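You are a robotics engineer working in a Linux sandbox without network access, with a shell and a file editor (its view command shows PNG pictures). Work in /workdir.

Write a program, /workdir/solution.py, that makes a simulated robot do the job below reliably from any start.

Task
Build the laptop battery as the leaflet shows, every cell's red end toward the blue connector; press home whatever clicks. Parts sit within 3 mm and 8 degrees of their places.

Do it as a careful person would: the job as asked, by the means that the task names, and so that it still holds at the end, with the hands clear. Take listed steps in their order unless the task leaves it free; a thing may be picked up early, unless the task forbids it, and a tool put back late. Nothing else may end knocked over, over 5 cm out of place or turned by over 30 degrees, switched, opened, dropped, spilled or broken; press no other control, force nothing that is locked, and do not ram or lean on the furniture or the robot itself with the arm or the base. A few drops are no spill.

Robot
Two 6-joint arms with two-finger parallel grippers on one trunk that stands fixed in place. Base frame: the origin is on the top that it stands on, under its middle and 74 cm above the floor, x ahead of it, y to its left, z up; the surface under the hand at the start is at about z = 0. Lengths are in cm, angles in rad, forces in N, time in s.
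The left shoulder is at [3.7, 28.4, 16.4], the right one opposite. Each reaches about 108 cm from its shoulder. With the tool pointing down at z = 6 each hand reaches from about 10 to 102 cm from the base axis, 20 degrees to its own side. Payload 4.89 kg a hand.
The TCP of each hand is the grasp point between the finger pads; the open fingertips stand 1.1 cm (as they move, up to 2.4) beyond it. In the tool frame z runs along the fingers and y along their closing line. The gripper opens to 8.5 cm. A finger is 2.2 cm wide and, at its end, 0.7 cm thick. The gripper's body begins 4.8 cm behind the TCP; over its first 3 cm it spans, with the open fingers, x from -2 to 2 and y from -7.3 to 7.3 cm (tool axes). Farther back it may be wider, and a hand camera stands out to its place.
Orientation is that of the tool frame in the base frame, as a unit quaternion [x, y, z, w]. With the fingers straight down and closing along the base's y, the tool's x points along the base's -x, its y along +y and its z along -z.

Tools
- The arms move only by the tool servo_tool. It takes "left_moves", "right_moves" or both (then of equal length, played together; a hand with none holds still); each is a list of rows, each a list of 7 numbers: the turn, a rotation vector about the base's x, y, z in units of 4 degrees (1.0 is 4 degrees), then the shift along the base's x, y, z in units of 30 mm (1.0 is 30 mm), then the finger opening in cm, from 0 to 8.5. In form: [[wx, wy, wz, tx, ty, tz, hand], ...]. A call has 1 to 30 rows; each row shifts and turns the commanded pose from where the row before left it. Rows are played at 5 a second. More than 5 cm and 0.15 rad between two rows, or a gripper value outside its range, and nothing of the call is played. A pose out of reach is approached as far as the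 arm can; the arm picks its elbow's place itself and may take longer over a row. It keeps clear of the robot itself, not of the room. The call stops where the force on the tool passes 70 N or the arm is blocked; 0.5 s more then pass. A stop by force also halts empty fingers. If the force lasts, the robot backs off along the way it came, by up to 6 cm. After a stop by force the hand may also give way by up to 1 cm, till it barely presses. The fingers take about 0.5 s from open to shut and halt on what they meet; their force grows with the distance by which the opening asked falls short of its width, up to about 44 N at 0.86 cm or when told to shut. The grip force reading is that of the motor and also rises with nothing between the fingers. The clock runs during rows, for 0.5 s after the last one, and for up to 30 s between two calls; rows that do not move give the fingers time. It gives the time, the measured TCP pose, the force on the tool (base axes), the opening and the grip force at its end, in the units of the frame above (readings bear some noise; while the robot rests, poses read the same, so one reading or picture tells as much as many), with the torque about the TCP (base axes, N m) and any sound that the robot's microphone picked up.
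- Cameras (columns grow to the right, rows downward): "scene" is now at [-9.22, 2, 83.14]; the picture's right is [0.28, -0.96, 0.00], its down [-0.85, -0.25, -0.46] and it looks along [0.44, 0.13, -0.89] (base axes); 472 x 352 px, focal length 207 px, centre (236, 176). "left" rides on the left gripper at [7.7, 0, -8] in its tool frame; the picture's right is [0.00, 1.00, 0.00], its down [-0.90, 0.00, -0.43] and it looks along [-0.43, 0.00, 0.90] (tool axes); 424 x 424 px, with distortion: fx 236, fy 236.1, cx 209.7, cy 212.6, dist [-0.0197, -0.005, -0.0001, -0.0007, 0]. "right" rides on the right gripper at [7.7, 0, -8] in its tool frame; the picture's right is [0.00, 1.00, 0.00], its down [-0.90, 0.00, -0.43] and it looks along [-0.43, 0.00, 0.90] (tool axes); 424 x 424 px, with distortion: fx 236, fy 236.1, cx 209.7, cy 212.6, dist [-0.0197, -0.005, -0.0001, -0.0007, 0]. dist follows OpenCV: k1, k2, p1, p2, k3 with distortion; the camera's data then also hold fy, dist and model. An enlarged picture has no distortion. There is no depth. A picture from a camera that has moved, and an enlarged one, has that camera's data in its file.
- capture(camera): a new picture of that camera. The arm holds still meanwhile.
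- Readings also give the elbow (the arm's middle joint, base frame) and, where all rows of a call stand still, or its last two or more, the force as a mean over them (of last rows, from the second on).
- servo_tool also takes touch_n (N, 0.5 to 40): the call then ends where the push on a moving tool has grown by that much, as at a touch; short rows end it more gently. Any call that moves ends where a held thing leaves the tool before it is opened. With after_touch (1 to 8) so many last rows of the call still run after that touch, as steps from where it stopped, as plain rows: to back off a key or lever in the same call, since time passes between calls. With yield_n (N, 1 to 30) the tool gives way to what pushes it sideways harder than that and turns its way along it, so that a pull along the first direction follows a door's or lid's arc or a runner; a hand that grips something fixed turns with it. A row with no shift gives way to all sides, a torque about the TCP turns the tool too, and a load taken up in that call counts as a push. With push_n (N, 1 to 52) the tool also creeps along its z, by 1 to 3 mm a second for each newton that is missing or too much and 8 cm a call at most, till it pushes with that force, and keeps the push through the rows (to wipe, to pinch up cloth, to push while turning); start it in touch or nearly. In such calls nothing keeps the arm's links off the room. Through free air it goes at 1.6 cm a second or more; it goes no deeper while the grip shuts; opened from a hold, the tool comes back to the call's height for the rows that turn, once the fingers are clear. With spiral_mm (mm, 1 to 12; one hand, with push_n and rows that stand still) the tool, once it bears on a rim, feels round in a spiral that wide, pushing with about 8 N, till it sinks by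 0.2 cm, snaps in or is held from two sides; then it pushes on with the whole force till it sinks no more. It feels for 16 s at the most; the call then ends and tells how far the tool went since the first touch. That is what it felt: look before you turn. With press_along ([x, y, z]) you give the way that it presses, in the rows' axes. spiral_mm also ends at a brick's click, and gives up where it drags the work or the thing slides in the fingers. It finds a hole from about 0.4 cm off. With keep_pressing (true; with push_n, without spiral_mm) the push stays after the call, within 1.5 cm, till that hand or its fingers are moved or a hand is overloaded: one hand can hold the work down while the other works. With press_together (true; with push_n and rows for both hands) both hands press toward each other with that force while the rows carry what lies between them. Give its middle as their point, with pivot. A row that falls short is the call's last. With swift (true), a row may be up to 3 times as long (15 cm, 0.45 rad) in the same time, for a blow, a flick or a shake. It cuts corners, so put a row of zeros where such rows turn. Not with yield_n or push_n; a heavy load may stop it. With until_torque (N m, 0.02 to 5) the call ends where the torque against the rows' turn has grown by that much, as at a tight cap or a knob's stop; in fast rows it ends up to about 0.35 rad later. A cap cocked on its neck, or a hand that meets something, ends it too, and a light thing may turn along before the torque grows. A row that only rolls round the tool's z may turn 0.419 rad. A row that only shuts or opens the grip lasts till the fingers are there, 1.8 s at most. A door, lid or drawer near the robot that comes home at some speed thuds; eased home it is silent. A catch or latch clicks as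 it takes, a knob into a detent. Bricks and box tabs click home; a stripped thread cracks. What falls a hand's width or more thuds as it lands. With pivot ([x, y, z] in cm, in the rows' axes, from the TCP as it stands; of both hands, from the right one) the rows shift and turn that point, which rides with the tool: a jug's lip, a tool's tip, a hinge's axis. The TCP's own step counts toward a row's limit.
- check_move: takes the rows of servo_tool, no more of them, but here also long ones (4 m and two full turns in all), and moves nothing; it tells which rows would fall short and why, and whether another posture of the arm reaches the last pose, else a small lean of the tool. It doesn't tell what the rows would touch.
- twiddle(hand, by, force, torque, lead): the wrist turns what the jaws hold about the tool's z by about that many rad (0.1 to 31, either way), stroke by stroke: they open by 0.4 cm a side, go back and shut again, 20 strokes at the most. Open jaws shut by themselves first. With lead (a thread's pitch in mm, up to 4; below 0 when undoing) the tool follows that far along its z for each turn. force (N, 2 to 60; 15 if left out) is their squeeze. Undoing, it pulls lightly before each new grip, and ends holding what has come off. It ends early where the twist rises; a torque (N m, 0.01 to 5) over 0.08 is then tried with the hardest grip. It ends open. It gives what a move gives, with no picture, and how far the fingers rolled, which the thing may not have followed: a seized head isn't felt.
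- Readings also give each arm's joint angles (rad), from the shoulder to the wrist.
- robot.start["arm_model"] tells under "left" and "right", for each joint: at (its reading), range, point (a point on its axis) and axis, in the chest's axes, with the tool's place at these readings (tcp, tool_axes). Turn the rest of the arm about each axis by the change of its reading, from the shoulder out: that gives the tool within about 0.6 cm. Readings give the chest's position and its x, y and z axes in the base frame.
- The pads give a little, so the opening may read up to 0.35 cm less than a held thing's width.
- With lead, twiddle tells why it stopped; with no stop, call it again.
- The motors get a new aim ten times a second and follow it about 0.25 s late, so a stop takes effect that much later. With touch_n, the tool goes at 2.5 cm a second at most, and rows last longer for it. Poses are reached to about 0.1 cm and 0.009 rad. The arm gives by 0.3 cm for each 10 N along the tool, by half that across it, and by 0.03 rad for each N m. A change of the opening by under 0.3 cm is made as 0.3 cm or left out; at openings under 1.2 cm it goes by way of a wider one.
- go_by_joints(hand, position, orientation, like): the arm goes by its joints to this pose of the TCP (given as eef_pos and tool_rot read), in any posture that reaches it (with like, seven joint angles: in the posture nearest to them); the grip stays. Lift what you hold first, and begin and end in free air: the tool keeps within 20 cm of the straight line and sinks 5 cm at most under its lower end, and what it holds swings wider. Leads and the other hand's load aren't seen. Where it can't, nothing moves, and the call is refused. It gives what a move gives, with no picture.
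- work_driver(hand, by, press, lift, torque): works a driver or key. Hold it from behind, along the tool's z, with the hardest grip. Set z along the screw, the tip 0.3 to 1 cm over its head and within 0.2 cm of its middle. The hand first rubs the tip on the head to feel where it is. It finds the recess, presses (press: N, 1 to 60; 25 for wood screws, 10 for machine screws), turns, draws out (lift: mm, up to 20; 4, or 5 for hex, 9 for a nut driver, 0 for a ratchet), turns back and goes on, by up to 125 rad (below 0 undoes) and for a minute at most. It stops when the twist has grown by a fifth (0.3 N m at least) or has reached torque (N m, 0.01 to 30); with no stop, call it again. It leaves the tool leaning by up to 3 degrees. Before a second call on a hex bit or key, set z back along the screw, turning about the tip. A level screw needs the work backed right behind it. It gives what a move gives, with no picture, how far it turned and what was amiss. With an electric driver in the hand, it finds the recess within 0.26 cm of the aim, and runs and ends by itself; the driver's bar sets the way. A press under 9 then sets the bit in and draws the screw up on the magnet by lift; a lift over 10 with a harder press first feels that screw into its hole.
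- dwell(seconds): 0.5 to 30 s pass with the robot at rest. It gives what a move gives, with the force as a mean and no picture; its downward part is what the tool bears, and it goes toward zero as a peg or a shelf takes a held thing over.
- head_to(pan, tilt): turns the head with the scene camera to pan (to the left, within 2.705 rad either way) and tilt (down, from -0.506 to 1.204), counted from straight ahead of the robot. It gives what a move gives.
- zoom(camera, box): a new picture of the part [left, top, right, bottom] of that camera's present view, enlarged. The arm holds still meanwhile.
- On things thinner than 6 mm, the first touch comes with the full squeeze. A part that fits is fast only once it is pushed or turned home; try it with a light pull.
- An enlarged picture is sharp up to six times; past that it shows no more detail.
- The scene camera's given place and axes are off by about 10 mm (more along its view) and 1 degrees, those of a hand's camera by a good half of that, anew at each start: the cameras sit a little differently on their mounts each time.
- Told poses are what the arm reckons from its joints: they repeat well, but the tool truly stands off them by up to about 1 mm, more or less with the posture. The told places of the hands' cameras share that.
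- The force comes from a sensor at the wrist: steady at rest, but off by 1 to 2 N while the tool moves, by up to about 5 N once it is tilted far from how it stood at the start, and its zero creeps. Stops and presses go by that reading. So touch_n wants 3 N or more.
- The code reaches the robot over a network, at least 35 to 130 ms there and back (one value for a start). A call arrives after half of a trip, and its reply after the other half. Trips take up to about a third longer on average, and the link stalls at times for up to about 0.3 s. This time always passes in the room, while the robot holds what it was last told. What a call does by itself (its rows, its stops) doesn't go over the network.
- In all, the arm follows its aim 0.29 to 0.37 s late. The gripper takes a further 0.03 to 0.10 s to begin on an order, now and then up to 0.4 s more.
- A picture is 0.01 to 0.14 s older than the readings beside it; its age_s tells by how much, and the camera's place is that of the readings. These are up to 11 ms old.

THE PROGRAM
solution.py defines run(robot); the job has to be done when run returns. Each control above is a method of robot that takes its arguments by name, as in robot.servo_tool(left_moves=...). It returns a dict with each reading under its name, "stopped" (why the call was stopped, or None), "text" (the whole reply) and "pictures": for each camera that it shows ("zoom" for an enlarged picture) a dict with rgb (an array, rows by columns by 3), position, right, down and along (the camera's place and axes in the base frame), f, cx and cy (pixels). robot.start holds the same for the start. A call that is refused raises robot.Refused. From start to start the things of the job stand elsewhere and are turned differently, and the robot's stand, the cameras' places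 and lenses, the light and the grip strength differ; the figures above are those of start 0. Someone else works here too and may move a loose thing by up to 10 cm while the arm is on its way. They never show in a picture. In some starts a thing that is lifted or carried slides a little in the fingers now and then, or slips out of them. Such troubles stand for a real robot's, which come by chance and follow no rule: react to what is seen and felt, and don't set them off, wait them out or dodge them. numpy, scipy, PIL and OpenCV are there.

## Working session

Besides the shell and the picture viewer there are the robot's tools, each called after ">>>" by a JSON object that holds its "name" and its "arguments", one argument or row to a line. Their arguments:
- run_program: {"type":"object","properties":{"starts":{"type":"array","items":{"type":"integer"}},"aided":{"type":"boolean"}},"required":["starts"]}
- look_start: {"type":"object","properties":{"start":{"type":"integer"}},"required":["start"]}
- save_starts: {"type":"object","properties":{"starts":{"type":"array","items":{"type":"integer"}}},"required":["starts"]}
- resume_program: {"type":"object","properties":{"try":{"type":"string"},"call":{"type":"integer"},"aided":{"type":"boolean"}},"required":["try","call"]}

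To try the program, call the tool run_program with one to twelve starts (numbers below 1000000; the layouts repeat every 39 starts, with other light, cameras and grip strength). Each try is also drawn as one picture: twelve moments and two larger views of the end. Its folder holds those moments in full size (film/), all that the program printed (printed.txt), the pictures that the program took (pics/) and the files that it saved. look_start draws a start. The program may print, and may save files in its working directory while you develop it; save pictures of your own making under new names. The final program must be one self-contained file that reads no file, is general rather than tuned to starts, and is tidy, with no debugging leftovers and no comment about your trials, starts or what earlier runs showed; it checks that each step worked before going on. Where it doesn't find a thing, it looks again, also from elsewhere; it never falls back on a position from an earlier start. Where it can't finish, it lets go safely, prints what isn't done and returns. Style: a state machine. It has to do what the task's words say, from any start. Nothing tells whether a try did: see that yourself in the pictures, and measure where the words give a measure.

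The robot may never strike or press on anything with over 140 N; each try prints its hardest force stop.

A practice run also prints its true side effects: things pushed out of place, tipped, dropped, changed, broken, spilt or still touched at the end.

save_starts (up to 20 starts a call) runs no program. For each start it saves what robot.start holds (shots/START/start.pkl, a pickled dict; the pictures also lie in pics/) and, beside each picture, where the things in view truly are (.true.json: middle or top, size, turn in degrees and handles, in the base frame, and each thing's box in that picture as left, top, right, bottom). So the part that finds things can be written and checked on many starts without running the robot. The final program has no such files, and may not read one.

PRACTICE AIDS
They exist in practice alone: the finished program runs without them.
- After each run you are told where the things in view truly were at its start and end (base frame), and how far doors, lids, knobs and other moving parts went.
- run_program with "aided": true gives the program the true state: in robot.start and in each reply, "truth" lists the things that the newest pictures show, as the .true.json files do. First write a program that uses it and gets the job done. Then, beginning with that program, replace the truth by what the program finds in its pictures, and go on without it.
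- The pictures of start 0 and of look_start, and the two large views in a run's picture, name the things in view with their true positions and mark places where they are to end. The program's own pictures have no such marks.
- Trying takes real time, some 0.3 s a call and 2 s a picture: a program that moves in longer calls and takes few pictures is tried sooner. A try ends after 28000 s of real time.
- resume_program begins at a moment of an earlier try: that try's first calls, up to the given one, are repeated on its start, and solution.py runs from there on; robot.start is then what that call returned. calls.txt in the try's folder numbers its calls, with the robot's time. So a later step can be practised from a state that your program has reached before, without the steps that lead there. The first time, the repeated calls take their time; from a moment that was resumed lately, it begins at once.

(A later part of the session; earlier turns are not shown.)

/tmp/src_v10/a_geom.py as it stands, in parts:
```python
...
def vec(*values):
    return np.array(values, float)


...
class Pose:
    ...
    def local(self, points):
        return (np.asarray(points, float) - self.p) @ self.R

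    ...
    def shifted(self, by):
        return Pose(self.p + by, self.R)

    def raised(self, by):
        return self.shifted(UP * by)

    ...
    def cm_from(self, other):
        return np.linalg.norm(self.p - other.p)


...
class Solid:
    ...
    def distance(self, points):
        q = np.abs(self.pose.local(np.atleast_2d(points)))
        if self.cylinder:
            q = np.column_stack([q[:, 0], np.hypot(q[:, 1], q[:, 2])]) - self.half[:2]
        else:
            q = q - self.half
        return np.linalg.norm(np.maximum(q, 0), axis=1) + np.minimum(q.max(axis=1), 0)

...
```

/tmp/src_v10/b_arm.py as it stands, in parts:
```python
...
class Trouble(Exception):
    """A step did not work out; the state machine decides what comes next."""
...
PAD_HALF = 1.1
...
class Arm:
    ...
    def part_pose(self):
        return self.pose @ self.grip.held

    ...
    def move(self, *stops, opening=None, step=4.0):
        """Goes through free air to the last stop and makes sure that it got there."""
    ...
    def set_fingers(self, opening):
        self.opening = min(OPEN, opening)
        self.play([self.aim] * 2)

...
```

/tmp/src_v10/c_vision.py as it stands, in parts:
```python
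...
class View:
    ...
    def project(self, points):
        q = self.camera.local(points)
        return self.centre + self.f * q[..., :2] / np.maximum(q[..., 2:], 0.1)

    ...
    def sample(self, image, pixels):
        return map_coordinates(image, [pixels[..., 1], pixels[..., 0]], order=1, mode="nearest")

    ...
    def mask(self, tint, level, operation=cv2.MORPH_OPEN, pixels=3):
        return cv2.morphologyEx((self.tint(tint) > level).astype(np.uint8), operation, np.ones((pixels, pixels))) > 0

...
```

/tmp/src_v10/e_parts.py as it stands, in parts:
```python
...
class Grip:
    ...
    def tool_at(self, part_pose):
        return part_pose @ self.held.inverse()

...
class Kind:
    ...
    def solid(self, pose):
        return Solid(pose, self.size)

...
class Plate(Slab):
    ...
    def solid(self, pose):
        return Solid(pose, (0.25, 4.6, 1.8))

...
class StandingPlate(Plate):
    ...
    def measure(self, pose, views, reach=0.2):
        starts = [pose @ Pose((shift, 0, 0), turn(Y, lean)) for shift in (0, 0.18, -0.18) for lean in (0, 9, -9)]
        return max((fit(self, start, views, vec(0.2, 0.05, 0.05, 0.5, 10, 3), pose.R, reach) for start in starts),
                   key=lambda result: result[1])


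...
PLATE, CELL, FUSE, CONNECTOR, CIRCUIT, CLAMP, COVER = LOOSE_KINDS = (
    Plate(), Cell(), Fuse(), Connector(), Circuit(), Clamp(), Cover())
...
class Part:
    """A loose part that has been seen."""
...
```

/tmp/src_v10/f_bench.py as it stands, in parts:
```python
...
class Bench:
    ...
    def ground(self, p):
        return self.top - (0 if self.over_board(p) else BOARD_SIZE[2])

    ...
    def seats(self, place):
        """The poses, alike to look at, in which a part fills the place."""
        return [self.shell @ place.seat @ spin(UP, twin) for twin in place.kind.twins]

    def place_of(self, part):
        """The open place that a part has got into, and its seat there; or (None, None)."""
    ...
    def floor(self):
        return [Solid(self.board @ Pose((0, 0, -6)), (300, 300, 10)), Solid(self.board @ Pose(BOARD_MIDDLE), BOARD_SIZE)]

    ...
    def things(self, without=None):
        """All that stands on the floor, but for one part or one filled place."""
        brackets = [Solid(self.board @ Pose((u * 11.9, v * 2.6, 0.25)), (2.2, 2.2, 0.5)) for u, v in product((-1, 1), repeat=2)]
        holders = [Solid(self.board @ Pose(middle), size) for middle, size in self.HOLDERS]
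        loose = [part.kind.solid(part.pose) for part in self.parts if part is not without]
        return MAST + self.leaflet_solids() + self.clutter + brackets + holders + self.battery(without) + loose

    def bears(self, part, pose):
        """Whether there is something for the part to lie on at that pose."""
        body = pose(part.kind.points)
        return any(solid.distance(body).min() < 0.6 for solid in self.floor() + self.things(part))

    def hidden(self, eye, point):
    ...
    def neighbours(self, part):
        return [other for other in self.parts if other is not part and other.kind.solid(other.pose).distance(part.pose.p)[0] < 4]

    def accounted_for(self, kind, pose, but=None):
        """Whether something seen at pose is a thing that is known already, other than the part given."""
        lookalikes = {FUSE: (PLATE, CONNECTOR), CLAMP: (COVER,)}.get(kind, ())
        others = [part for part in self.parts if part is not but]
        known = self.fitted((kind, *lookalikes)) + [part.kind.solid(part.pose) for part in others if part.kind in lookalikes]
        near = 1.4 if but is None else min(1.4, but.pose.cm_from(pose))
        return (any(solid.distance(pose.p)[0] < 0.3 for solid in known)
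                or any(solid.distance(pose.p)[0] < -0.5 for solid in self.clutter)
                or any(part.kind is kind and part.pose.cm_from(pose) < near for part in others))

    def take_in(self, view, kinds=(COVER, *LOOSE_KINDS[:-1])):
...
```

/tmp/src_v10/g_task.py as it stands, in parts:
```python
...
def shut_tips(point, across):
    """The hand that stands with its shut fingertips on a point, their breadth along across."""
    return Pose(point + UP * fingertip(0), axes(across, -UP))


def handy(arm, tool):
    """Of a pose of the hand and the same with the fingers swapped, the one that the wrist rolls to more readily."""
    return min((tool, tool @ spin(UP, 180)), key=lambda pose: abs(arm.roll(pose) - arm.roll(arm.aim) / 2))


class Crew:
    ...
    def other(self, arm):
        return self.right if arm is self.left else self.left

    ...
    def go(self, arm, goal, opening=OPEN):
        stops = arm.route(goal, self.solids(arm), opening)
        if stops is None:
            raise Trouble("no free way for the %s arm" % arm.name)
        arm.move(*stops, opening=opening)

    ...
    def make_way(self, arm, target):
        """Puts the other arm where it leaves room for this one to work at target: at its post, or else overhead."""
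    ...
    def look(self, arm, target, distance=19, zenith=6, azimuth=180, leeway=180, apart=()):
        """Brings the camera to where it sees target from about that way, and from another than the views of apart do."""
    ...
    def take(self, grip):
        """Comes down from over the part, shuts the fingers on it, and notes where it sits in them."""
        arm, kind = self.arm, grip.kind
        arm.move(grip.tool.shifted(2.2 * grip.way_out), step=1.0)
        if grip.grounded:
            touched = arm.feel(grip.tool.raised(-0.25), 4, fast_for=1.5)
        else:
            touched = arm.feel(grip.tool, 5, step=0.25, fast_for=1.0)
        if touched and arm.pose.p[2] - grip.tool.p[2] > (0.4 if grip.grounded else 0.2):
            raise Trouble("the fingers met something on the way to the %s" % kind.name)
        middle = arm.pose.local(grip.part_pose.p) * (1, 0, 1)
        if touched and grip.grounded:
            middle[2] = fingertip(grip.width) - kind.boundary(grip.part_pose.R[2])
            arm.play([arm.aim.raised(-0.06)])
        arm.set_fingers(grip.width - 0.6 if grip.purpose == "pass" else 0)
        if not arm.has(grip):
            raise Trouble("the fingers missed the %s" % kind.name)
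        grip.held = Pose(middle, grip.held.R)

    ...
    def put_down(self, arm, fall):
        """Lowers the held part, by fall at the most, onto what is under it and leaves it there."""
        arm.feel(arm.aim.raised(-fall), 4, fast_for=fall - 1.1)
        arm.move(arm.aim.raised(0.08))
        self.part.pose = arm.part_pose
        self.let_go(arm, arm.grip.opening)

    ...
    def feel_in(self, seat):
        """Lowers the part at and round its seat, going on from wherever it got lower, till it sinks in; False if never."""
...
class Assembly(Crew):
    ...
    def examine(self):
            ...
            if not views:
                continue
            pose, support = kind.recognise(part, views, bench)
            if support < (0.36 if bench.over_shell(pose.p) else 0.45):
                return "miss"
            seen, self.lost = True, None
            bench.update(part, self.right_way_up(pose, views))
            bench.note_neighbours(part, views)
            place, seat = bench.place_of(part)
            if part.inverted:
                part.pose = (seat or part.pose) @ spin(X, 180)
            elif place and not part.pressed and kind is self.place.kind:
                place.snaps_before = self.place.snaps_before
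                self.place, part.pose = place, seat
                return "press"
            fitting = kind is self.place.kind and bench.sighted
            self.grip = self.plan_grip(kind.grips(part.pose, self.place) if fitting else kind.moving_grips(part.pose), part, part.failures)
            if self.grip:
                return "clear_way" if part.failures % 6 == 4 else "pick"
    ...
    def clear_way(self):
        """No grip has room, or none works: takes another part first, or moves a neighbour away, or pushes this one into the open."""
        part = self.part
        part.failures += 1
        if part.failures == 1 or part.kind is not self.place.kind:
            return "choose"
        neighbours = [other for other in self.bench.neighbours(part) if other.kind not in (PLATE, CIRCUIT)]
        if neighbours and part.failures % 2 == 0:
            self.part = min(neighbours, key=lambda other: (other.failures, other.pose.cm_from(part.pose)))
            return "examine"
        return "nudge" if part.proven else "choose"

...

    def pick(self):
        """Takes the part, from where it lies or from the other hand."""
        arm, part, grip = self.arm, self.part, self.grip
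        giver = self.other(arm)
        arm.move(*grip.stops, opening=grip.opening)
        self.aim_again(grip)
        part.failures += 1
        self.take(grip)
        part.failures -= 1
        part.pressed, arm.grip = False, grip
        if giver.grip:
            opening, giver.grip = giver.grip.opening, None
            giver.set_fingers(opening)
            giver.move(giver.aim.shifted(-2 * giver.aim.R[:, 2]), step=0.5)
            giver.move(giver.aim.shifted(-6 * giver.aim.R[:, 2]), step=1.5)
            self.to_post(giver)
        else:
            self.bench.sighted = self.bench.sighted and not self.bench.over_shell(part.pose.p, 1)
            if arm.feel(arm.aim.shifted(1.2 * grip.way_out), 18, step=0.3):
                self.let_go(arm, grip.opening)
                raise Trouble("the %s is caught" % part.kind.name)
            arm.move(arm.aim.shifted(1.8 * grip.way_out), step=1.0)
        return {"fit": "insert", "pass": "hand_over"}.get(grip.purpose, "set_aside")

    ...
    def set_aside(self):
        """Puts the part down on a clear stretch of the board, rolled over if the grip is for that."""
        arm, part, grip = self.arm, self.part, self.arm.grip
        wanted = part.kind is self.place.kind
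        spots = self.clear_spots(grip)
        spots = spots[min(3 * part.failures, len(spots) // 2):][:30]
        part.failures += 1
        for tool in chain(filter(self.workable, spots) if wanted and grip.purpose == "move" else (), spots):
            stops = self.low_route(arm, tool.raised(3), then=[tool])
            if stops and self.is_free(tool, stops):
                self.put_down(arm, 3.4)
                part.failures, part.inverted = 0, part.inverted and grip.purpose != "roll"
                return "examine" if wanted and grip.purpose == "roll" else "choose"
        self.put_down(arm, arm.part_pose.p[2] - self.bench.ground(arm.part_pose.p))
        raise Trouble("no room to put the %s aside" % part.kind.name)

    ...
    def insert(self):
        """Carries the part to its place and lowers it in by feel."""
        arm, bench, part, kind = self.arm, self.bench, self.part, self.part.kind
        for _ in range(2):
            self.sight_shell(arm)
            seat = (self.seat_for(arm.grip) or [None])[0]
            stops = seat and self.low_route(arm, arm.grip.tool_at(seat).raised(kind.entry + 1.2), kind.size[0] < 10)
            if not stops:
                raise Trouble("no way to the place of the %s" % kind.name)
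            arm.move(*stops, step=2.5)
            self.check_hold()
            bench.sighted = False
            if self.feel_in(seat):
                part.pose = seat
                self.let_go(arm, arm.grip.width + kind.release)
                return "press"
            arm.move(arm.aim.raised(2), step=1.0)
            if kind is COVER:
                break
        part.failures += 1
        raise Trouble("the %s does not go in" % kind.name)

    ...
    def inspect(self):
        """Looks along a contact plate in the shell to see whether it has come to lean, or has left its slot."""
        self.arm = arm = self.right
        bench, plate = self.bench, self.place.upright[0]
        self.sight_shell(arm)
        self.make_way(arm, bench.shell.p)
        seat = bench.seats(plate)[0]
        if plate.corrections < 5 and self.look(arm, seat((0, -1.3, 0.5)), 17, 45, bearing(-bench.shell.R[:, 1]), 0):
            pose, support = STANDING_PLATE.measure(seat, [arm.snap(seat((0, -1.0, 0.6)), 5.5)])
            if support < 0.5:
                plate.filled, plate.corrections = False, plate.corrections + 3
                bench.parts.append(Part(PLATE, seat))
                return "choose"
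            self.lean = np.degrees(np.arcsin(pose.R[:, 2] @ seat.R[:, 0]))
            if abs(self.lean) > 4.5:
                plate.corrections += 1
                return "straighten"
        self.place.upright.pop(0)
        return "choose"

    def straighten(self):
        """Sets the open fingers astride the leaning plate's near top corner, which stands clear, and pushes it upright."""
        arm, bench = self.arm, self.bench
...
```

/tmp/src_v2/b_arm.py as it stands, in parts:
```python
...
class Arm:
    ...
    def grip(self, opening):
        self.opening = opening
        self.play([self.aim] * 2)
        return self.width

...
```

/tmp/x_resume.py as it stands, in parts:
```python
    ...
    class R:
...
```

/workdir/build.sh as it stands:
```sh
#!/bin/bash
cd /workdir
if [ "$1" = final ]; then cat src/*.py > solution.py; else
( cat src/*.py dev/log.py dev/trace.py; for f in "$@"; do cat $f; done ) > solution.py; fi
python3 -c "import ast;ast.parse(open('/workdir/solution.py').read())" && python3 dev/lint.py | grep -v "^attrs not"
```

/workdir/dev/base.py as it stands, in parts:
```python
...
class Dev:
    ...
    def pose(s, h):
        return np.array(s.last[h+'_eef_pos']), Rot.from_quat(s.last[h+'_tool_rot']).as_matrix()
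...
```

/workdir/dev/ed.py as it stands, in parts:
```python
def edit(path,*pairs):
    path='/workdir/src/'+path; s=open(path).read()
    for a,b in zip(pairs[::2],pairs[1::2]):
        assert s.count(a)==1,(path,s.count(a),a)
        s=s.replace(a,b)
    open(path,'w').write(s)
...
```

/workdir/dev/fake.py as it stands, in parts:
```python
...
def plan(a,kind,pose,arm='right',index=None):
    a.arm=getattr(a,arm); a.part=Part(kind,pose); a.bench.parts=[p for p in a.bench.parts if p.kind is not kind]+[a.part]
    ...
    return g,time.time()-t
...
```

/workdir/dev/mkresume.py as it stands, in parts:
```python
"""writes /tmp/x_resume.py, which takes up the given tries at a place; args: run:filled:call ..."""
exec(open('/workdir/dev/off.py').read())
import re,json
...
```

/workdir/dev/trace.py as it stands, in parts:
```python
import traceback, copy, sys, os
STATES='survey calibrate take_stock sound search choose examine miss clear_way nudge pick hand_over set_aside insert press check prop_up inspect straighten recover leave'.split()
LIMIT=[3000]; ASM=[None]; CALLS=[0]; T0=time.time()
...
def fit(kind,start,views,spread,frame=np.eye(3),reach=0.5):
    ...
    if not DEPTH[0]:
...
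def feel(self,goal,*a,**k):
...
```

```bash
cd /workdir; cat > /tmp/e1.py <<'EOF'
import sys; sys.path.insert(0,'/workdir/dev')
from ed import edit
edit('f_bench.py',
'''        near = 1.4 if but is None else min(1.4, but.pose.cm_from(pose))
        return (any(solid.distance(pose.p)[0] < 0.3 for solid in known)
                or any(solid.distance(pose.p)[0] < -0.5 for solid in self.clutter)
                or any(part.kind is kind and part.pose.cm_from(pose) < near for part in others))
''',
'''        alike = [part for part in others if part.kind is kind]
        near = 1.4 if but is None else min(1.4, but.pose.cm_from(pose))
        return (any(solid.distance(pose.p)[0] < 0.3 for solid in known)
                or any(solid.distance(pose.p)[0] < -0.5 for solid in self.clutter)
                or any(part.pose.cm_from(pose) < near for part in alike)
                or any(kind.solid(part.pose).distance(pose.p)[0] < 0.7 for part in alike if but is None or part.proven))
''',
'''        """Whether there is something for the part to lie on at that pose."""
        body = pose(part.kind.points)
        return any(solid.distance(body).min() < 0.6 for solid in self.floor() + self.things(part))
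''',
'''        """Whether the part, at that pose, lies on something and is not sunk into the board or the table."""
        body = pose(part.kind.points)
        gaps = [solid.distance(body).min() for solid in self.floor() + self.things(part)]
        return min(gaps) < 0.6 and min(gaps[:2]) > -0.45
''')
edit('e_parts.py',
'''        return max((fit(self, start, views, vec(0.2, 0.05, 0.05, 0.5, 10, 3), pose.R, reach) for start in starts),
                   key=lambda result: result[1])
''',
'''        pose, support = max((fit(self, start, views, vec(0.2, 0.05, 0.05, 0.5, 10, 3), pose.R, reach) for start in starts),
                            key=lambda result: result[1])
        top = pose([(0, y, 0.9) for y in np.linspace(-2.1, 2.1, 30)])
        pale = [(view.saturation < 0.3) & (view.value > 0.5 * np.percentile(view.value, 85)) for view in views]
        return pose, support * np.mean([view.sample(mask.astype(float), view.project(top)) for view, mask in zip(views, pale)])
''')
edit('g_task.py',
'''        arm.set_fingers(grip.width - 0.6 if grip.purpose == "pass" else 0)
''',
'''        arm.set_fingers(grip.width - 0.6 if grip.purpose == "pass" else 0)
        self.bench.sighted = self.bench.sighted and np.linalg.norm(arm.force[:2]) < 3
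''',
'''            if self.feel_in(seat):
                part.pose = seat
''',
'''            if not arm.feel(arm.grip.tool_at(seat).raised(kind.entry + 0.1), 5, step=0.25) and self.feel_in(seat):
                part.pose = seat
''',
'''                part.failures, part.inverted = 0, part.inverted and grip.purpose != "roll"
''',
'''                part.failures, part.inverted = 0, part.inverted and grip.purpose != "roll"
                if part.kind is COVER:
                    bench.places[-1].upright = [place for place in bench.places if place.kind is PLATE]
''',
'''        arm, part, grip = self.arm, self.part, self.arm.grip
        wanted = part.kind is self.place.kind
''',
'''        arm, bench, part, grip = self.arm, self.bench, self.part, self.arm.grip
        wanted = part.kind is self.place.kind
''',
'''        self.put_down(arm, arm.part_pose.p[2] - self.bench.ground(arm.part_pose.p))
        raise Trouble("no room to put''',
'''        self.put_down(arm, arm.part_pose.p[2] - bench.ground(arm.part_pose.p))
        raise Trouble("no room to put''',
'''        neighbours = [other for other in self.bench.neighbours(part) if other.kind not in (PLATE, CIRCUIT)]
''',
'''        neighbours = [other for other in self.bench.neighbours(part) if not (isinstance(other.kind, Slab) and other.proven)]
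''',
'''            place, seat = bench.place_of(part)
            if part.inverted:
''',
'''            if isinstance(kind, Slab) and kind is not self.place.kind:
                return "choose"
            place, seat = bench.place_of(part)
            if part.inverted:
''')
EOF
python3 /tmp/e1.py; ./build.sh; cat dev/mkresume.py; grep -n "^1076\|^ *1076\|^ *1075\|^ *1077" runs/050_start180/calls.txt | cut -c1-150
```

```text
unused globals []
attrs never used []
lines 2573 longest 145
"""writes /tmp/x_resume.py, which takes up the given tries at a place; args: run:filled:call ..."""
exec(open('/workdir/dev/off.py').read())
import re,json
out={}
for arg in sys.argv[1:]:
    run,filled,call=arg.split(':'); filled,call=int(filled),int(call)
    D=pickle.load(open(f'/workdir/runs/{run}/log.pkl','rb')); L=open(f'/workdir/runs/{run}/trace.txt').read()
    upto=L[:L.index('call=%d '%call)]
    nums=lambda s:[float(x) for x in s.split()]
    arms={}
    for n in('left','right'):
        l=[l for l in D['log'] if l['arm']==n][-1]
        trim=re.findall(r'trim %s \[(.*?)\]'%n,L)
        arms[n]=dict(mount=[l['mount'][0].tolist(),l['mount'][1].tolist()],white=l['white'].tolist(),offset=l['offset'].tolist(),felt=nums(trim[0]) if trim else [0,0,0])
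    shells=re.findall(r'shell v\d+ \[(.*?)\] y(\S+)',upto)
    board=re.findall(r'mount left .*?\] rms \S+ \[(.*?)\] y(\S+)',L)[0]
    parts=[(t['name'],t['centre'],t['yaw']) for l in D['log'] if l['tag']=='take_stock' for t in l['truth'] if 'upper battery' in t['name']][:1]
    out[int(run.split('start')[1])]=dict(arms=arms,filled=filled,shell=(nums(shells[-1][0]),float(shells[-1][1])),board=(nums(board[0]),float(board[1])),leaflet=nums(re.findall(r'leaflet \[(.*?)\]',L)[0]),parts=parts)
model=pickle.load(open(sorted(glob.glob('/workdir/shots/*/start.pkl'))[0],'rb'))['arm_model']
open('/tmp/x_resume.py','w').write('''
RESUME=%r
def resumed(self):
    S=RESUME[START]
    b=self.bench=Bench(flat_pose(*S['board']),self.bases); b.shell=flat_pose(*S['shell'])
    b.leaflet,b.leaflet_width=leaflet_pose(vec(*S['leaflet']),-90),46
    for p in b.places[:S['filled']]: p.filled=True
    for p in b.places[:S['filled']+1]: p.upright=[]
    b.parts=[Part(COVER,flat_pose(c,y)) for n,c,y in S['parts']]
    for arm in self.arms:
        A=S['arms'][arm.name]; arm.mount=Pose(*A['mount']); arm.white=np.array(A['white'],np.float32); arm.offset=np.array(A['offset']); arm.felt=np.array(A['felt']); arm.calibrated=True
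        arm.snap(); arm.opening=min(8.5,arm.width); arm.station='post' if arm.pose.p[2]>40 and arm.pose.p[2]<45 else 'overhead' if arm.pose.p[2]>55 else None
    return 'choose'
Assembly.survey=resumed
_run=run
def run(robot):
    class R:
        def __getattr__(s,k): return getattr(robot,k)
    r=R(); st=dict(robot.dwell(seconds=0.5)); st['arm_model']={n:{'point':[[6.0,42.0*s,0.0]]} for n,s in(('left',1),('right',-1))}
    st['pictures']={n:robot.capture(camera=n)['pictures'][n] for n in('left','right')}; r.start=st
    _run(r)
'''%out)
print(out.keys(), model['left']['point'][0])
1075:1075 1463.1 s servo_tool
1076:1076 1464.3 s servo_tool
1077:1077 1464.4 s check_move
```

```bash
cd /workdir; python3 dev/mkresume.py 050_start180:16:1076; sed -i "s/for p in b.places\[:S\['filled'\]+1\]: p.upright=\[\]/for p in b.places[:S['filled']]: p.upright=[]/" /tmp/x_resume.py; grep -c "b.places\[:S\['filled'\]\]: p.upright" /tmp/x_resume.py; ./build.sh /tmp/x_resume.py
```

```text
dict_keys([180]) [6.0, 42.0, 0.0]
1
unused globals []
attrs never used []
lines 2573 longest 145
```

>>> {"name": "resume_program", "arguments": {
  "try": "050_start180",
  "call": 1076,
  "aided": true
}}

```text
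start 180: the program ran to its end; ended at 2375 s after 635 calls; force stops 0; side effects: none; picture: runs/051_start180/film.png
truly, at the start (base frame, cm): contact plate middle [28.3, -12.0, 1.9], turned -90.0 degrees; contact plate middle [28.3, -15.8, 1.9], turned -90.0 degrees; contact plate middle [28.3, -19.6, 1.9], turned -90.0 degrees; contact plate middle [28.3, -23.4, 1.9], turned -90.0 degrees; green battery cell middle [43.8, 39.9, 1.8], turned -83.0 degrees; green battery cell middle [32.8, 19.5, 1.9], turned -15.0 degrees; green battery cell middle [42.3, 20.4, 1.9], turned 11.0 degrees; protection board middle [26.8, 5.5, 2.0], turned -90.0 degrees; cell clamp middle [36.5, -12.5, 2.0], turned -82.0 degrees; cell clamp middle [36.5, -17.7, 2.0], turned -100.0 degrees; cell clamp middle [36.5, -22.9, 2.0], turned -86.0 degrees; connector block middle [47.5, -13.1, 1.6], turned 30.0 degrees; thermal fuse middle [57.4, -28.1, 0.4], turned 78.0 degrees; upper battery shell middle [44.5, 5.5, 1.8], turned -90.0 degrees; battery leaflet middle [61.4, -2.2, 13.3], turned -87.0 degrees; lower battery shell middle [34.8, 5.5, 2.2], turned -90.0 degrees
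truly, at the end (base frame, cm): contact plate middle [34.8, 16.9, 2.1], turned -90.0 degrees; contact plate middle [34.3, 9.8, 2.5], turned -91.0 degrees; contact plate middle [34.9, 3.0, 2.1], turned -90.0 degrees; contact plate middle [34.8, -3.8, 2.1], turned -90.0 degrees; green battery cell middle [33.7, -0.4, 2.1], turned -90.0 degrees; green battery cell middle [36.0, 6.4, 2.1], turned -90.0 degrees; green battery cell middle [33.8, 13.5, 2.1], turned -90.0 degrees; green battery cell middle [36.0, 13.5, 2.1], turned -90.0 degrees; green battery cell middle [33.8, 6.4, 2.1], turned -90.0 degrees; green battery cell middle [36.0, -0.4, 2.1], turned -90.0 degrees; protection board middle [37.5, 6.6, 2.2], turned -90.0 degrees; cell clamp middle [34.9, 11.4, 3.2], turned -88.0 degrees; cell clamp middle [34.9, 4.5, 3.2], turned -90.0 degrees; cell clamp middle [34.9, -2.3, 3.2], turned -90.0 degrees; connector block middle [35.8, -5.2, 2.5], turned -90.0 degrees; thermal fuse middle [33.6, -5.2, 2.4], turned 90.0 degrees
real 2522 s | 0 seen, off: [] | 2 notes: The contact plate at (-4.3, -0.2) cm from the shell's middle could not | Not done: contact plate at (-4.3, -0.2) cm from the shell's middle; up
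```

```bash
cd /workdir; head -70 runs/051_start180/trace.txt | cut -c1-170; grep -c "plan.*None" runs/051_start180/trace.txt; grep "^\[" runs/051_start180/trace.txt | cut -d' ' -f1 | sort | uniq -c; cat src/d_shell.py | head -40
```

```text
[inspect] t=1465 call=2 
   shell v2 [35.12  5.66  1.04] y-89.96 d[-0.06  0.  ] 
   standing act plate v[4] #9 sup 0.77 [34.84 16.94  2.12] y-90.0 t0.7 R2[-0.01 -0.    1.  ] T[34.8, 16.9, 2.1] y-90 t0
[inspect] t=1472 call=11 
   standing act plate v[5] #18 sup 0.23 [34.88 10.3   2.15] y-89.8 t1.5 R2[0.03 0.   1.  ] T[34.3, 9.8, 2.5] y-91 t18
[examine] t=1474 call=14 contact plate [-4.32 -0.25]
   recognise act plate v[6, 7, 8] #20 sup 0.69 [34.3   9.62  2.58] y-87.9 t11.8 R2[-0.   -0.2   0.98] T[34.3, 9.8, 2.5] y-91 t18
   take_in v6 {}
   plan right None 1.8s
   recognise act plate v[9, 10, 11] #22 sup 0.70 [34.28  9.61  2.55] y-87.7 t12.2 R2[-0.   -0.21  0.98] T[34.3, 9.8, 2.5] y-91 t18
   take_in v9 {}
   plan left None 1.7s
[clear_way] t=1498 call=34 
[examine] t=1498 call=34 contact plate [-4.32 -0.25]
   recognise act plate v[12, 13, 14] #24 sup 0.70 [34.27  9.62  2.56] y-87.9 t11.7 R2[ 0.   -0.2   0.98] T[34.3, 9.8, 2.5] y-91 t18
   take_in v12 {}
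   plan right None 1.8s
   recognise act plate v[15, 16, 17] #26 sup 0.72 [34.27  9.61  2.54] y-87.7 t12.2 R2[-0.   -0.21  0.98] T[34.3, 9.8, 2.5] y-91 t18
   take_in v15 {}
   plan left None 1.8s
[clear_way] t=1534 call=58 
[nudge] t=1534 call=58 
[examine] t=1540 call=60 contact plate [-4.32 -0.25]
   recognise act plate v[18, 19, 20] #28 sup 0.66 [34.28  9.63  2.57] y-88.0 t11.6 R2[ 0.   -0.2   0.98] T[34.3, 9.8, 2.5] y-91 t18
   take_in v18 {}
   plan right None 1.9s
   recognise act plate v[21, 22, 23] #30 sup 0.68 [34.28  9.59  2.54] y-87.8 t12.1 R2[-0.   -0.21  0.98] T[34.3, 9.8, 2.5] y-91 t18
   take_in v21 {}
   plan left None 1.9s
[clear_way] t=1568 call=82 
[nudge] t=1568 call=82 
[examine] t=1575 call=84 contact plate [-4.32 -0.25]
   recognise act plate v[24, 25, 26] #32 sup 0.69 [34.26  9.62  2.6 ] y-88.0 t11.6 R2[ 0.   -0.2   0.98] T[34.3, 9.8, 2.5] y-91 t18
   take_in v24 {}
   plan right None 1.9s
   recognise act plate v[27, 28, 29] #34 sup 0.72 [34.29  9.61  2.56] y-87.7 t12.2 R2[-0.   -0.21  0.98] T[34.3, 9.8, 2.5] y-91 t18
   take_in v27 {}
   plan left None 1.8s
[clear_way] t=1606 call=108 
[nudge] t=1606 call=108 
[examine] t=1614 call=112 contact plate [-4.32 -0.25]
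   recognise act plate v[30, 31, 32] #36 sup 0.64 [34.28  9.62  2.58] y-87.9 t11.9 R2[ 0.   -0.21  0.98] T[34.3, 9.8, 2.5] y-91 t18
   take_in v30 {}
   plan right None 1.8s
   recognise act plate v[33, 34, 35] #38 sup 0.68 [34.28  9.6   2.56] y-87.7 t12.3 R2[-0.   -0.21  0.98] T[34.3, 9.8, 2.5] y-91 t18
   take_in v33 {}
   plan left None 1.8s
[clear_way] t=1640 call=132 
[nudge] t=1640 call=132 
[examine] t=1649 call=136 contact plate [-4.32 -0.25]
   recognise act plate v[36, 37, 38] #40 sup 0.69 [34.25  9.64  2.54] y-88.0 t11.6 R2[ 0.   -0.2   0.98] T[34.3, 9.8, 2.5] y-91 t18
   take_in v36 {}
   plan right None 1.9s
   recognise act plate v[39, 40, 41] #42 sup 0.71 [34.29  9.61  2.55] y-87.7 t12.2 R2[-0.   -0.21  0.98] T[34.3, 9.8, 2.5] y-91 t18
   take_in v39 {}
   plan left None 1.9s
[clear_way] t=1683 call=162 
[nudge] t=1683 call=162 
[examine] t=1690 call=164 contact plate [-4.32 -0.25]
   recognise act plate v[42, 43, 44] #44 sup 0.69 [34.28  9.62  2.57] y-87.9 t11.7 R2[ 0.   -0.2   0.98] T[34.3, 9.8, 2.5] y-91 t18
   take_in v42 {}
   plan right None 1.9s
   recognise act plate v[45, 46, 47] #46 sup 0.72 [34.29  9.6   2.56] y-87.7 t12.3 R2[-0.   -0.21  0.98] T[34.3, 9.8, 2.5] y-91 t18
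   take_in v45 {}
   plan left None 1.8s
[clear_way] t=1717 call=184 
[nudge] t=1717 call=184 
[examine] t=1726 call=188 contact plate [-4.32 -0.25]
   recognise act plate v[48, 49, 50] #48 sup 0.66 [34.26  9.66  2.54] y-88.1 t11.4 R2[ 0.   -0.2   0.98] T[34.3, 9.8, 2.5] y-91 t18
   take_in v48 {}
48
     24 [clear_way]
     24 [examine]
      2 [inspect]
      1 [leave]
     23 [nudge]


# ---------------------------------------------------------------- the lower shell
# Its frame: the origin is under its middle, on the board; x runs toward the connector, y toward the
# protection board's channel, z up.

SHELL_SIZE = vec(24.18, 5.6, 1.0)
FLOOR = WALL = 0.2
MIDDLE_RIB = -0.25
ROWS = (0.85, -1.35)
SLOTS = (-11.175, -4.315, 2.545, 9.405)
BAYS = (-7.745, -0.885, 5.975)
PEGS = (-5.775, 1.085, 7.945)
CROSSES = np.array([(bay + 2.64, row, FLOOR) for bay in BAYS for row in ROWS])
ROUND_ENDS = np.array([(end * u, row, 0.5) for end in (-1, 1) for u in (9.5, 10.5, 11.5, 13.3, 14.1, 15) for row in ROWS])
BOARD_SIZE, BOARD_MIDDLE = vec(68, 27, 1.0), vec(0, 0.5, -0.5)


def find_crosses(view, z, guess=None):
    """The shell's rough pose from the red plus signs on its floor and its dark ends, and the pixel of each whole sign."""
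    marks = np.array([middle for middle, area, _ in view.blobs(view.tint("red") > 0.3, z) if 0.06 < area < 0.7])
    lightness = np.minimum(view.value / np.percentile(view.value, 85), 1) - 0.5
    best, spots, most = None, None, 3.5
    for a, b, cross in product(marks, marks, CROSSES[:4]):
        scale = np.linalg.norm(b - a) / (BAYS[1] - BAYS[0])
        if abs(scale - 1) > 0.2:
            continue
        rotation = turn(UP, bearing(b - a))
        pattern = a + scale * (CROSSES - cross) @ rotation.T
        pose = Pose(pattern.mean(axis=0) - rotation @ CROSSES.mean(axis=0), rotation)
        hits = np.sum(np.linalg.norm(pattern[:, None] - marks, axis=2).min(axis=1) < 0.4)
        ends = view.project(a + scale * (ROUND_ENDS - cross) @ rotation.T)
        beyond = np.sign(np.abs(ROUND_ENDS[:, 0]) - SHELL_SIZE[0] / 2)
        merit = hits + np.mean(view.sample(lightness, ends) * view.inside(ends) * beyond)
        likely = hits > 4 if guess is None else pose.cm_from(guess) < 3.3 and pose.degrees_from(guess) < 15
        if likely and merit > most:
            best, spots, most = pose, pattern, merit
    if best is None:
        return None, {}
    redness = np.maximum(view.rgb[..., 0] - view.rgb[..., 1] - 0.04, 0)
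```

```bash
cd /workdir; cat > /tmp/e1.py <<'EOF'
import sys; sys.path.insert(0,'/workdir/dev')
from ed import edit
edit('g_task.py',
'''        part.failures += 1
        if part.failures == 1 or part.kind is not self.place.kind:
            return "choose"
''',
'''        part.failures += 1
        if part.kind is self.place.kind is PLATE and part.pose.cm_from(self.bench.seats(self.place)[0]) < 1.6:
            return "shove"
        if part.failures == 1 or part.kind is not self.place.kind:
            return "choose"
''',
'''    def pick(self):
''',
'''    def shove(self):
        """Pushes a plate that rides with one end on the rim back along its slot, so that it drops in."""
        self.arm = arm = self.right
        bench = self.bench
        self.make_way(arm, bench.shell.p)
        seat = bench.seats(self.place)[0]
        side = np.sign(seat.local(self.part.pose.p)[1])
        flush = seat((0.3, side * (PLATE.size[1] / 2 + PAD_HALF - 0.05), 1.15 if side > 0 else 0.3))
        tips = handy(arm, shut_tips(flush + 1.8 * side * seat.R[:, 1], seat.R[:, 1]))
        self.go(arm, tips.raised(2.5), 0)
        bench.sighted = self.part.pressed = False
        if not arm.feel(tips, 4, fast_for=1.6):
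            arm.feel(tips.shifted(-1.8 * side * seat.R[:, 1]), 5)
            arm.move(arm.aim.shifted(0.5 * side * seat.R[:, 1]), step=0.3)
        arm.move(arm.aim.raised(2.5), step=0.7)
        return "choose"

    def pick(self):
''')
EOF
python3 /tmp/e1.py; sed -i "s/clear_way nudge pick/clear_way nudge shove pick/" dev/trace.py; ./build.sh /tmp/x_resume.py
```

```text
unused globals []
attrs never used []
lines 2592 longest 145
```

>>> {"name": "resume_program", "arguments": {
  "try": "050_start180",
  "call": 1076,
  "aided": true
}}

```text
start 180: the program ran to its end; ended at 1768 s after 236 calls; force stops 0; side effects: none; picture: runs/052_start180/film.png
truly, at the start (base frame, cm): contact plate middle [28.3, -12.0, 1.9], turned -90.0 degrees; contact plate middle [28.3, -15.8, 1.9], turned -90.0 degrees; contact plate middle [28.3, -19.6, 1.9], turned -90.0 degrees; contact plate middle [28.3, -23.4, 1.9], turned -90.0 degrees; green battery cell middle [43.8, 39.9, 1.8], turned -83.0 degrees; green battery cell middle [32.8, 19.5, 1.9], turned -15.0 degrees; green battery cell middle [42.3, 20.4, 1.9], turned 11.0 degrees; protection board middle [26.8, 5.5, 2.0], turned -90.0 degrees; cell clamp middle [36.5, -12.5, 2.0], turned -82.0 degrees; cell clamp middle [36.5, -17.7, 2.0], turned -100.0 degrees; cell clamp middle [36.5, -22.9, 2.0], turned -86.0 degrees; connector block middle [47.5, -13.1, 1.6], turned 30.0 degrees; thermal fuse middle [57.4, -28.1, 0.4], turned 78.0 degrees; upper battery shell middle [44.5, 5.5, 1.8], turned -90.0 degrees; battery leaflet middle [61.4, -2.2, 13.3], turned -87.0 degrees; lower battery shell middle [34.8, 5.5, 2.2], turned -90.0 degrees
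truly, at the end (base frame, cm): contact plate middle [34.9, 16.9, 2.1], turned -90.0 degrees; contact plate middle [35.0, 10.0, 2.1], turned -90.0 degrees; contact plate middle [34.9, 3.2, 2.1], turned -90.0 degrees; contact plate middle [35.0, -3.8, 2.1], turned -90.0 degrees; green battery cell middle [33.8, -0.3, 2.1], turned -90.0 degrees; green battery cell middle [36.0, 6.6, 2.1], turned -90.0 degrees; green battery cell middle [33.9, 13.5, 2.1], turned -90.0 degrees; green battery cell middle [36.0, 13.5, 2.1], turned -90.0 degrees; green battery cell middle [33.8, 6.6, 2.1], turned -90.0 degrees; green battery cell middle [36.0, -0.4, 2.1], turned -90.0 degrees; protection board middle [37.6, 6.4, 2.1], turned -90.0 degrees; cell clamp middle [35.0, 11.4, 3.2], turned -88.0 degrees; cell clamp middle [35.0, 4.5, 3.2], turned -90.0 degrees; cell clamp middle [35.0, -2.4, 3.2], turned -90.0 degrees; connector block middle [35.8, -5.3, 2.5], turned -90.0 degrees; thermal fuse middle [33.6, -5.3, 2.4], turned 90.0 degrees
real 406 s | 0 seen, off: [] | 2 notes: board moved [34.76  5.52  1.04] [35.18  5.57  1.04] -89.56190604067642 | The battery is built.
```

```bash
cd /workdir; head -70 runs/052_start180/trace.txt | cut -c1-170
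```

```text
[inspect] t=1465 call=2 
   shell v2 [35.13  5.65  1.04] y-89.92 d[-0.05  0.01] 
   standing act plate v[4] #9 sup 0.76 [34.84 16.91  2.12] y-90.1 t1.4 R2[ 0.02 -0.    1.  ] T[34.8, 16.9, 2.1] y-90 t0
[inspect] t=1472 call=11 
   standing act plate v[5] #18 sup 0.59 [34.89  9.85  2.15] y-88.4 t14.3 R2[-0.25 -0.    0.97] T[34.3, 9.8, 2.5] y-91 t18
[straighten] t=1474 call=14 
   feel (4,) free left [ 0.05 -0.07  0.04] F [0.1 0.2 0.5] w 1.51 
   feel (4,) free left [ 0.02 -0.01  0.02] F [-0.1  0.   0.3] w 1.51 
[inspect] t=1486 call=20 
board moved [34.76  5.52  1.04] [35.18  5.57  1.04] -89.56190604067642
   shell v6 [35.12  5.63  1.04] y-89.77 d[-0.06 -0.06] 
   standing act plate v[8] #28 sup 0.65 [34.84 10.03  2.12] y-89.8 t10.0 R2[0.17 0.   0.98] T[34.3, 10.1, 2.5] y-88 t13
[straighten] t=1492 call=29 
   feel (4,) free left [ 0.04 -0.08  0.07] F [0.  0.4 0.3] w 1.51 
   feel (4,) free left [ 0.06 -0.11  0.03] F [-0.9  0.9  0.8] w 1.51 
[inspect] t=1504 call=35 
   shell v9 [35.13  5.63  1.04] y-89.94 d[-0.  0.] 
   standing act plate v[11] #38 sup 0.58 [34.93  9.92  2.2 ] y-85.2 t12.9 R2[-0.22 -0.    0.97] T[34.4, 9.8, 2.5] y-88 t15
[straighten] t=1513 call=46 
   feel (4,) free left [-0.05  0.04  0.08] F [0.  0.2 0.8] w 1.51 
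   feel (4,) free left [-0.01  0.11  0.11] F [0.3 0.  0.6] w 1.51 
[inspect] t=1525 call=52 
   shell v12 [35.12  5.62  1.04] y-89.98 d[ 0.01 -0.01] 
   standing act plate v[14] #48 sup 0.62 [34.88 10.01  2.13] y-94.1 t16.2 R2[ 0.28 -0.    0.96] T[34.4, 10.1, 2.5] y-91 t14
[straighten] t=1532 call=61 
   feel (4,) free left [-0.1   0.04  0.12] F [0.3 0.3 1.1] w 1.51 
   feel (4,) free left [-0.04 -0.    0.09] F [0.1 0.8 0.7] w 1.51 
[inspect] t=1547 call=69 
   shell v15 [35.13  5.64  1.04] y-89.84 d[-0.02  0.01] 
   standing act plate v[17] #58 sup 0.67 [34.91  9.87  2.18] y-90.7 t11.4 R2[-0.2  -0.    0.98] T[34.4, 9.8, 2.5] y-92 t14
[straighten] t=1553 call=78 
   feel (4,) free left [0.04 0.02 0.04] F [-0.1  0.5  0.7] w 1.51 
   feel (4,) free left [0.11 0.02 0.03] F [0.  0.  0.1] w 1.51 
[inspect] t=1565 call=84 
   shell v18 [35.12  5.65  1.04] y-90.01 d[-0.01 -0.01] 
[inspect] t=1570 call=90 
   standing act plate v[20] #68 sup 0.79 [34.91  3.03  2.19] y-89.9 t0.8 R2[-0.01 -0.    1.  ] T[34.9, 3.0, 2.1] y-90 t0
[inspect] t=1572 call=93 
   standing act plate v[21] #77 sup 0.83 [34.87 -3.81  2.15] y-89.9 t1.6 R2[-0.03 -0.    1.  ] T[34.8, -3.8, 2.1] y-90 t0
[examine] t=1573 call=96 upper shell [0. 0.]
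   recognise per shell v[22, 23] #105 sup 0.85 [44.78  5.56  1.89] y-90.0 t0.0 R2[ 0. -0.  1.] 
   take_in v22 {}
   plan right fit cost 0.0 open 7.00 roll 51 z[-0. -0. -1.] 1.0s
[pick] t=1578 call=103 
   #106 per shell v[24] sup 0.82 [44.79  5.6   1.89] y-90.0 t0.0 d[ 0.01  0.04 -0.  ] w[-0. -0. -0.] 
   take w 5.59 (5.60) F [0.  0.5 0.9]
[insert] t=1592 call=110 
   #132 per shell v[25] sup 0.85 [35.21  5.67  6.03] y-89.9 t0.1 d[-0.03  0.01  0.02] w[ 0.  -0.3 -0.3] 
   #133 per shell v[25] sup 0.86 [35.21  5.67  6.01] y-89.8 t0.2 d[-0.04  0.01  0.04] w[ 0.  -0.3 -0.3] 
   feel (5,) free left [0.1  0.02 0.07] F [ 0.2  0.6 -0.1] w 5.59  in shell [-0.02  0.1   2.07]
   feel (8,) touch left [0.06 0.12 2.13] F [0.5 0.1 2.2] w 5.59  in shell [-0.13  0.05  1.71]
   feel (8,) touch left [0.07 0.03 2.06] F [0.5 0.5 3.2] w 5.59  in shell [-0.05 -0.02  1.64]
   feel (8,) touch left [0.05 0.02 2.08] F [0.7 1.  2.8] w 5.59  in shell [-0.04  0.13  1.66]
   feel (8,) touch left [ 0.01 -0.03  0.96] F [0.  0.7 2.4] w 5.59  in shell [-0.07  0.01  0.54]
   feel (8,) touch left [-0.    0.05  1.47] F [0.7 0.2 2.6] w 5.59  in shell [-0.18 -0.06  1.05]
   feel (8,) touch left [0.04 0.06 1.15] F [0.4 0.2 2.3] w 5.59  in shell [-0.21  0.09  0.73]
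   feel (8,) touch left [ 0.04 -0.03  1.38] F [ 0.9  0.5 -0.2] w 5.59  in shell [-0.21  0.05  0.96]
   feel (8,) touch left [ 0.08 -0.05  1.49] F [0.4 0.3 2.1] w 5.59  in shell [-0.19  0.01  1.07]
   feel (8,) touch left [ 0.04 -0.04  1.34] F [0.4 0.4 2.1] w 5.59  in shell [-0.2   0.11  0.92]
   feel (8,) touch left [0.04 0.06 0.69] F [0.8 0.7 2.2] w 5.59  in shell [-0.17  0.04  0.27]
[press] t=1694 call=180 
   feel (5,) touch left [ 0.07 -0.01  0.96] F [0.5 0.5 2. ] w 0.0 
      pushing F [-2.1 -1.2 26.8] pose [35.25  5.65  6.28] aim [35.14  5.59  5.12]
      pushing F [-1.1 -2.2 33.6] pose [35.24  5.67  6.25] aim [35.1   5.57  4.87]
      pushing F [-1.9 -3.5 38.2] pose [35.24  5.67  6.24] aim [35.08  5.52  4.62]
      pushing F [-3.9 -2.  45.3] pose [35.24  5.67  6.23] aim [35.04  5.45  4.37]
      pushing F [-2.4 -2.8 49.8] pose [35.24  5.67  6.23] aim [34.96  5.41  4.16]
      pushing F [ 0.3  0.2 48.8] pose [35.23  5.67  6.23] aim [34.92  5.36  4.1 ]
      pushing F [-0.4  0.1 51. ] pose [35.23  5.67  6.23] aim [34.92  5.36  4.  ]
   push snaps 0 F [0.7 0.8 1.7] dz 0.00
```

```bash
cd /workdir; tail -n +71 runs/052_start180/trace.txt | cut -c1-170
```

```text
   feel (5,) touch left [ 0.02 -0.01  0.97] F [0.  0.5 1.7] w 0.0 
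   feel (5,) touch left [-0.03  0.03  0.81] F [0.4 0.6 1.9] w 0.0 
      pushing F [-1.7 -1.1 25.1] pose [35.15 13.67  6.08] aim [35.05 13.68  4.97]
      pushing F [-3.  -3.1 32.1] pose [35.16 13.68  6.07] aim [35.02 13.66  4.72]
      pushing F [-1.4 -3.7 36.5] pose [35.15 13.68  6.06] aim [34.96 13.6   4.47]
      pushing F [-2.5 -1.9 42.6] pose [35.13 13.71  6.06] aim [34.93 13.53  4.22]
      pushing F [-0.8 -2.5 46.9] pose [35.12 13.71  6.06] aim [34.88 13.49  3.97]
      pushing F [-0.7 -0.1 48.5] pose [35.12 13.71  6.06] aim [34.86 13.44  3.81]
      pushing F [-1.3 -0.4 50.8] pose [35.13 13.71  6.06] aim [34.85 13.44  3.71]
   push snaps 0 F [-0.2  0.6  1.4] dz -0.02
   feel (5,) touch left [ 0.01 -0.05  0.76] F [0.4 0.7 1.7] w 0.0 
   feel (5,) touch left [0.01 0.02 0.77] F [0.5 0.2 2.2] w 0.0 
      pushing F [-3.5 -1.7 28.3] pose [35.15 -2.32  6.02] aim [35.04 -2.37  4.93]
      pushing F [-2.2 -2.9 33.1] pose [35.14 -2.31  6.01] aim [34.97 -2.4   4.68]
      pushing F [-4.2 -1.4 39.9] pose [35.14 -2.3   5.99] aim [34.93 -2.46  4.43]
   !! heard: snap t=1755.6 [35.12 -2.32  5.95]
      pushing F [-3.1 -2.9 43.8] pose [35.12 -2.32  5.95] aim [34.84 -2.49  4.18]
   push snaps 1 F [ 0.2 -0.1  0.8] dz -0.02
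   feel (5,) touch left [-0.02  0.03  0.65] F [0.3 0.2 1.3] w 0.0 
   heights [ 0.27  0.06 -0.05] snapped True
[check] t=1764 call=231 
[leave] t=1764 call=231 
The battery is built.
```

View /workdir/runs/052_start180/film.png

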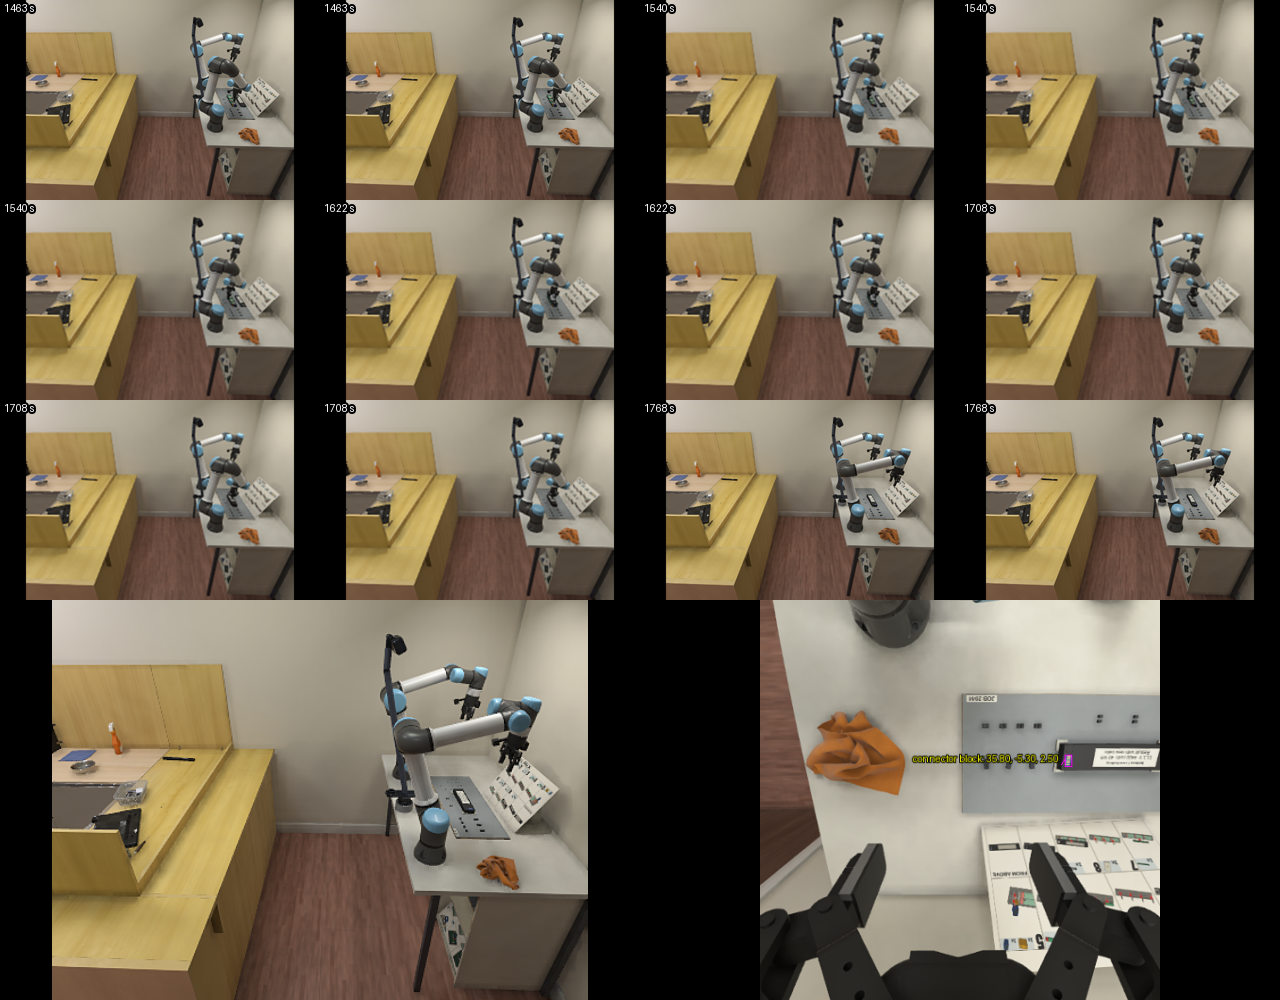

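```bash
cd /workdir; cat > /tmp/e1.py <<'EOF'
import sys; sys.path.insert(0,'/workdir/dev')
from ed import edit
edit('g_task.py',
'''        if plate.corrections < 5 and self.look(''','''        if plate.corrections < 8 and self.look(''',
'''            if support < 0.5:
                plate.filled, plate.corrections = False, plate.corrections + 3
                bench.parts.append(Part(PLATE, seat))
                return "choose"
            self.lean = np.degrees(np.arcsin(pose.R[:, 2] @ seat.R[:, 0]))
            if abs(self.lean) > 4.5:
                plate.corrections += 1
                return "straighten"
''',
'''            self.lean = np.degrees(np.arcsin(pose.R[:, 2] @ seat.R[:, 0]))
            if support < 0.5 or abs(self.lean) > 4.5:
                plate.corrections += 1
                if support >= 0.5 and plate.corrections % 3:
                    return "straighten"
                plate.filled = False
                bench.parts.append(Part(PLATE, seat))
                return "choose"
''')
EOF
python3 /tmp/e1.py; ./build.sh /tmp/x_resume.py
```

```text
unused globals []
attrs never used []
lines 2592 longest 145
```

>>> {"name": "resume_program", "arguments": {
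  "try": "050_start180",
  "call": 1076,
  "aided": true
}}

```text
start 180: the program ran to its end; ended at 1653 s after 144 calls; force stops 0; side effects: none; picture: runs/053_start180/film.png
truly, at the start (base frame, cm): contact plate middle [28.3, -12.0, 1.9], turned -90.0 degrees; contact plate middle [28.3, -15.8, 1.9], turned -90.0 degrees; contact plate middle [28.3, -19.6, 1.9], turned -90.0 degrees; contact plate middle [28.3, -23.4, 1.9], turned -90.0 degrees; green battery cell middle [43.8, 39.9, 1.8], turned -83.0 degrees; green battery cell middle [32.8, 19.5, 1.9], turned -15.0 degrees; green battery cell middle [42.3, 20.4, 1.9], turned 11.0 degrees; protection board middle [26.8, 5.5, 2.0], turned -90.0 degrees; cell clamp middle [36.5, -12.5, 2.0], turned -82.0 degrees; cell clamp middle [36.5, -17.7, 2.0], turned -100.0 degrees; cell clamp middle [36.5, -22.9, 2.0], turned -86.0 degrees; connector block middle [47.5, -13.1, 1.6], turned 30.0 degrees; thermal fuse middle [57.4, -28.1, 0.4], turned 78.0 degrees; upper battery shell middle [44.5, 5.5, 1.8], turned -90.0 degrees; battery leaflet middle [61.4, -2.2, 13.3], turned -87.0 degrees; lower battery shell middle [34.8, 5.5, 2.2], turned -90.0 degrees
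truly, at the end (base frame, cm): contact plate middle [34.9, 16.9, 2.1], turned -90.0 degrees; contact plate middle [35.0, 10.0, 2.1], turned -90.0 degrees; contact plate middle [35.0, 3.2, 2.1], turned -90.0 degrees; contact plate middle [34.9, -3.8, 2.1], turned -90.0 degrees; green battery cell middle [33.8, -0.4, 2.1], turned -90.0 degrees; green battery cell middle [36.0, 6.7, 2.1], turned -90.0 degrees; green battery cell middle [33.8, 13.5, 2.1], turned -90.0 degrees; green battery cell middle [36.0, 13.5, 2.1], turned -90.0 degrees; green battery cell middle [33.8, 6.7, 2.1], turned -90.0 degrees; green battery cell middle [36.0, -0.4, 2.1], turned -90.0 degrees; protection board middle [37.6, 6.6, 2.1], turned -90.0 degrees; cell clamp middle [35.0, 11.4, 3.2], turned -88.0 degrees; cell clamp middle [35.0, 4.5, 3.2], turned -90.0 degrees; cell clamp middle [35.0, -2.3, 3.2], turned -90.0 degrees; connector block middle [35.8, -5.2, 2.5], turned -90.0 degrees; thermal fuse middle [33.6, -5.2, 2.4], turned 90.0 degrees
real 210 s | 0 seen, off: [] | 2 notes: board moved [34.76  5.52  1.04] [35.21  5.52  1.04] -90.15972989608085 | The battery is built.
```

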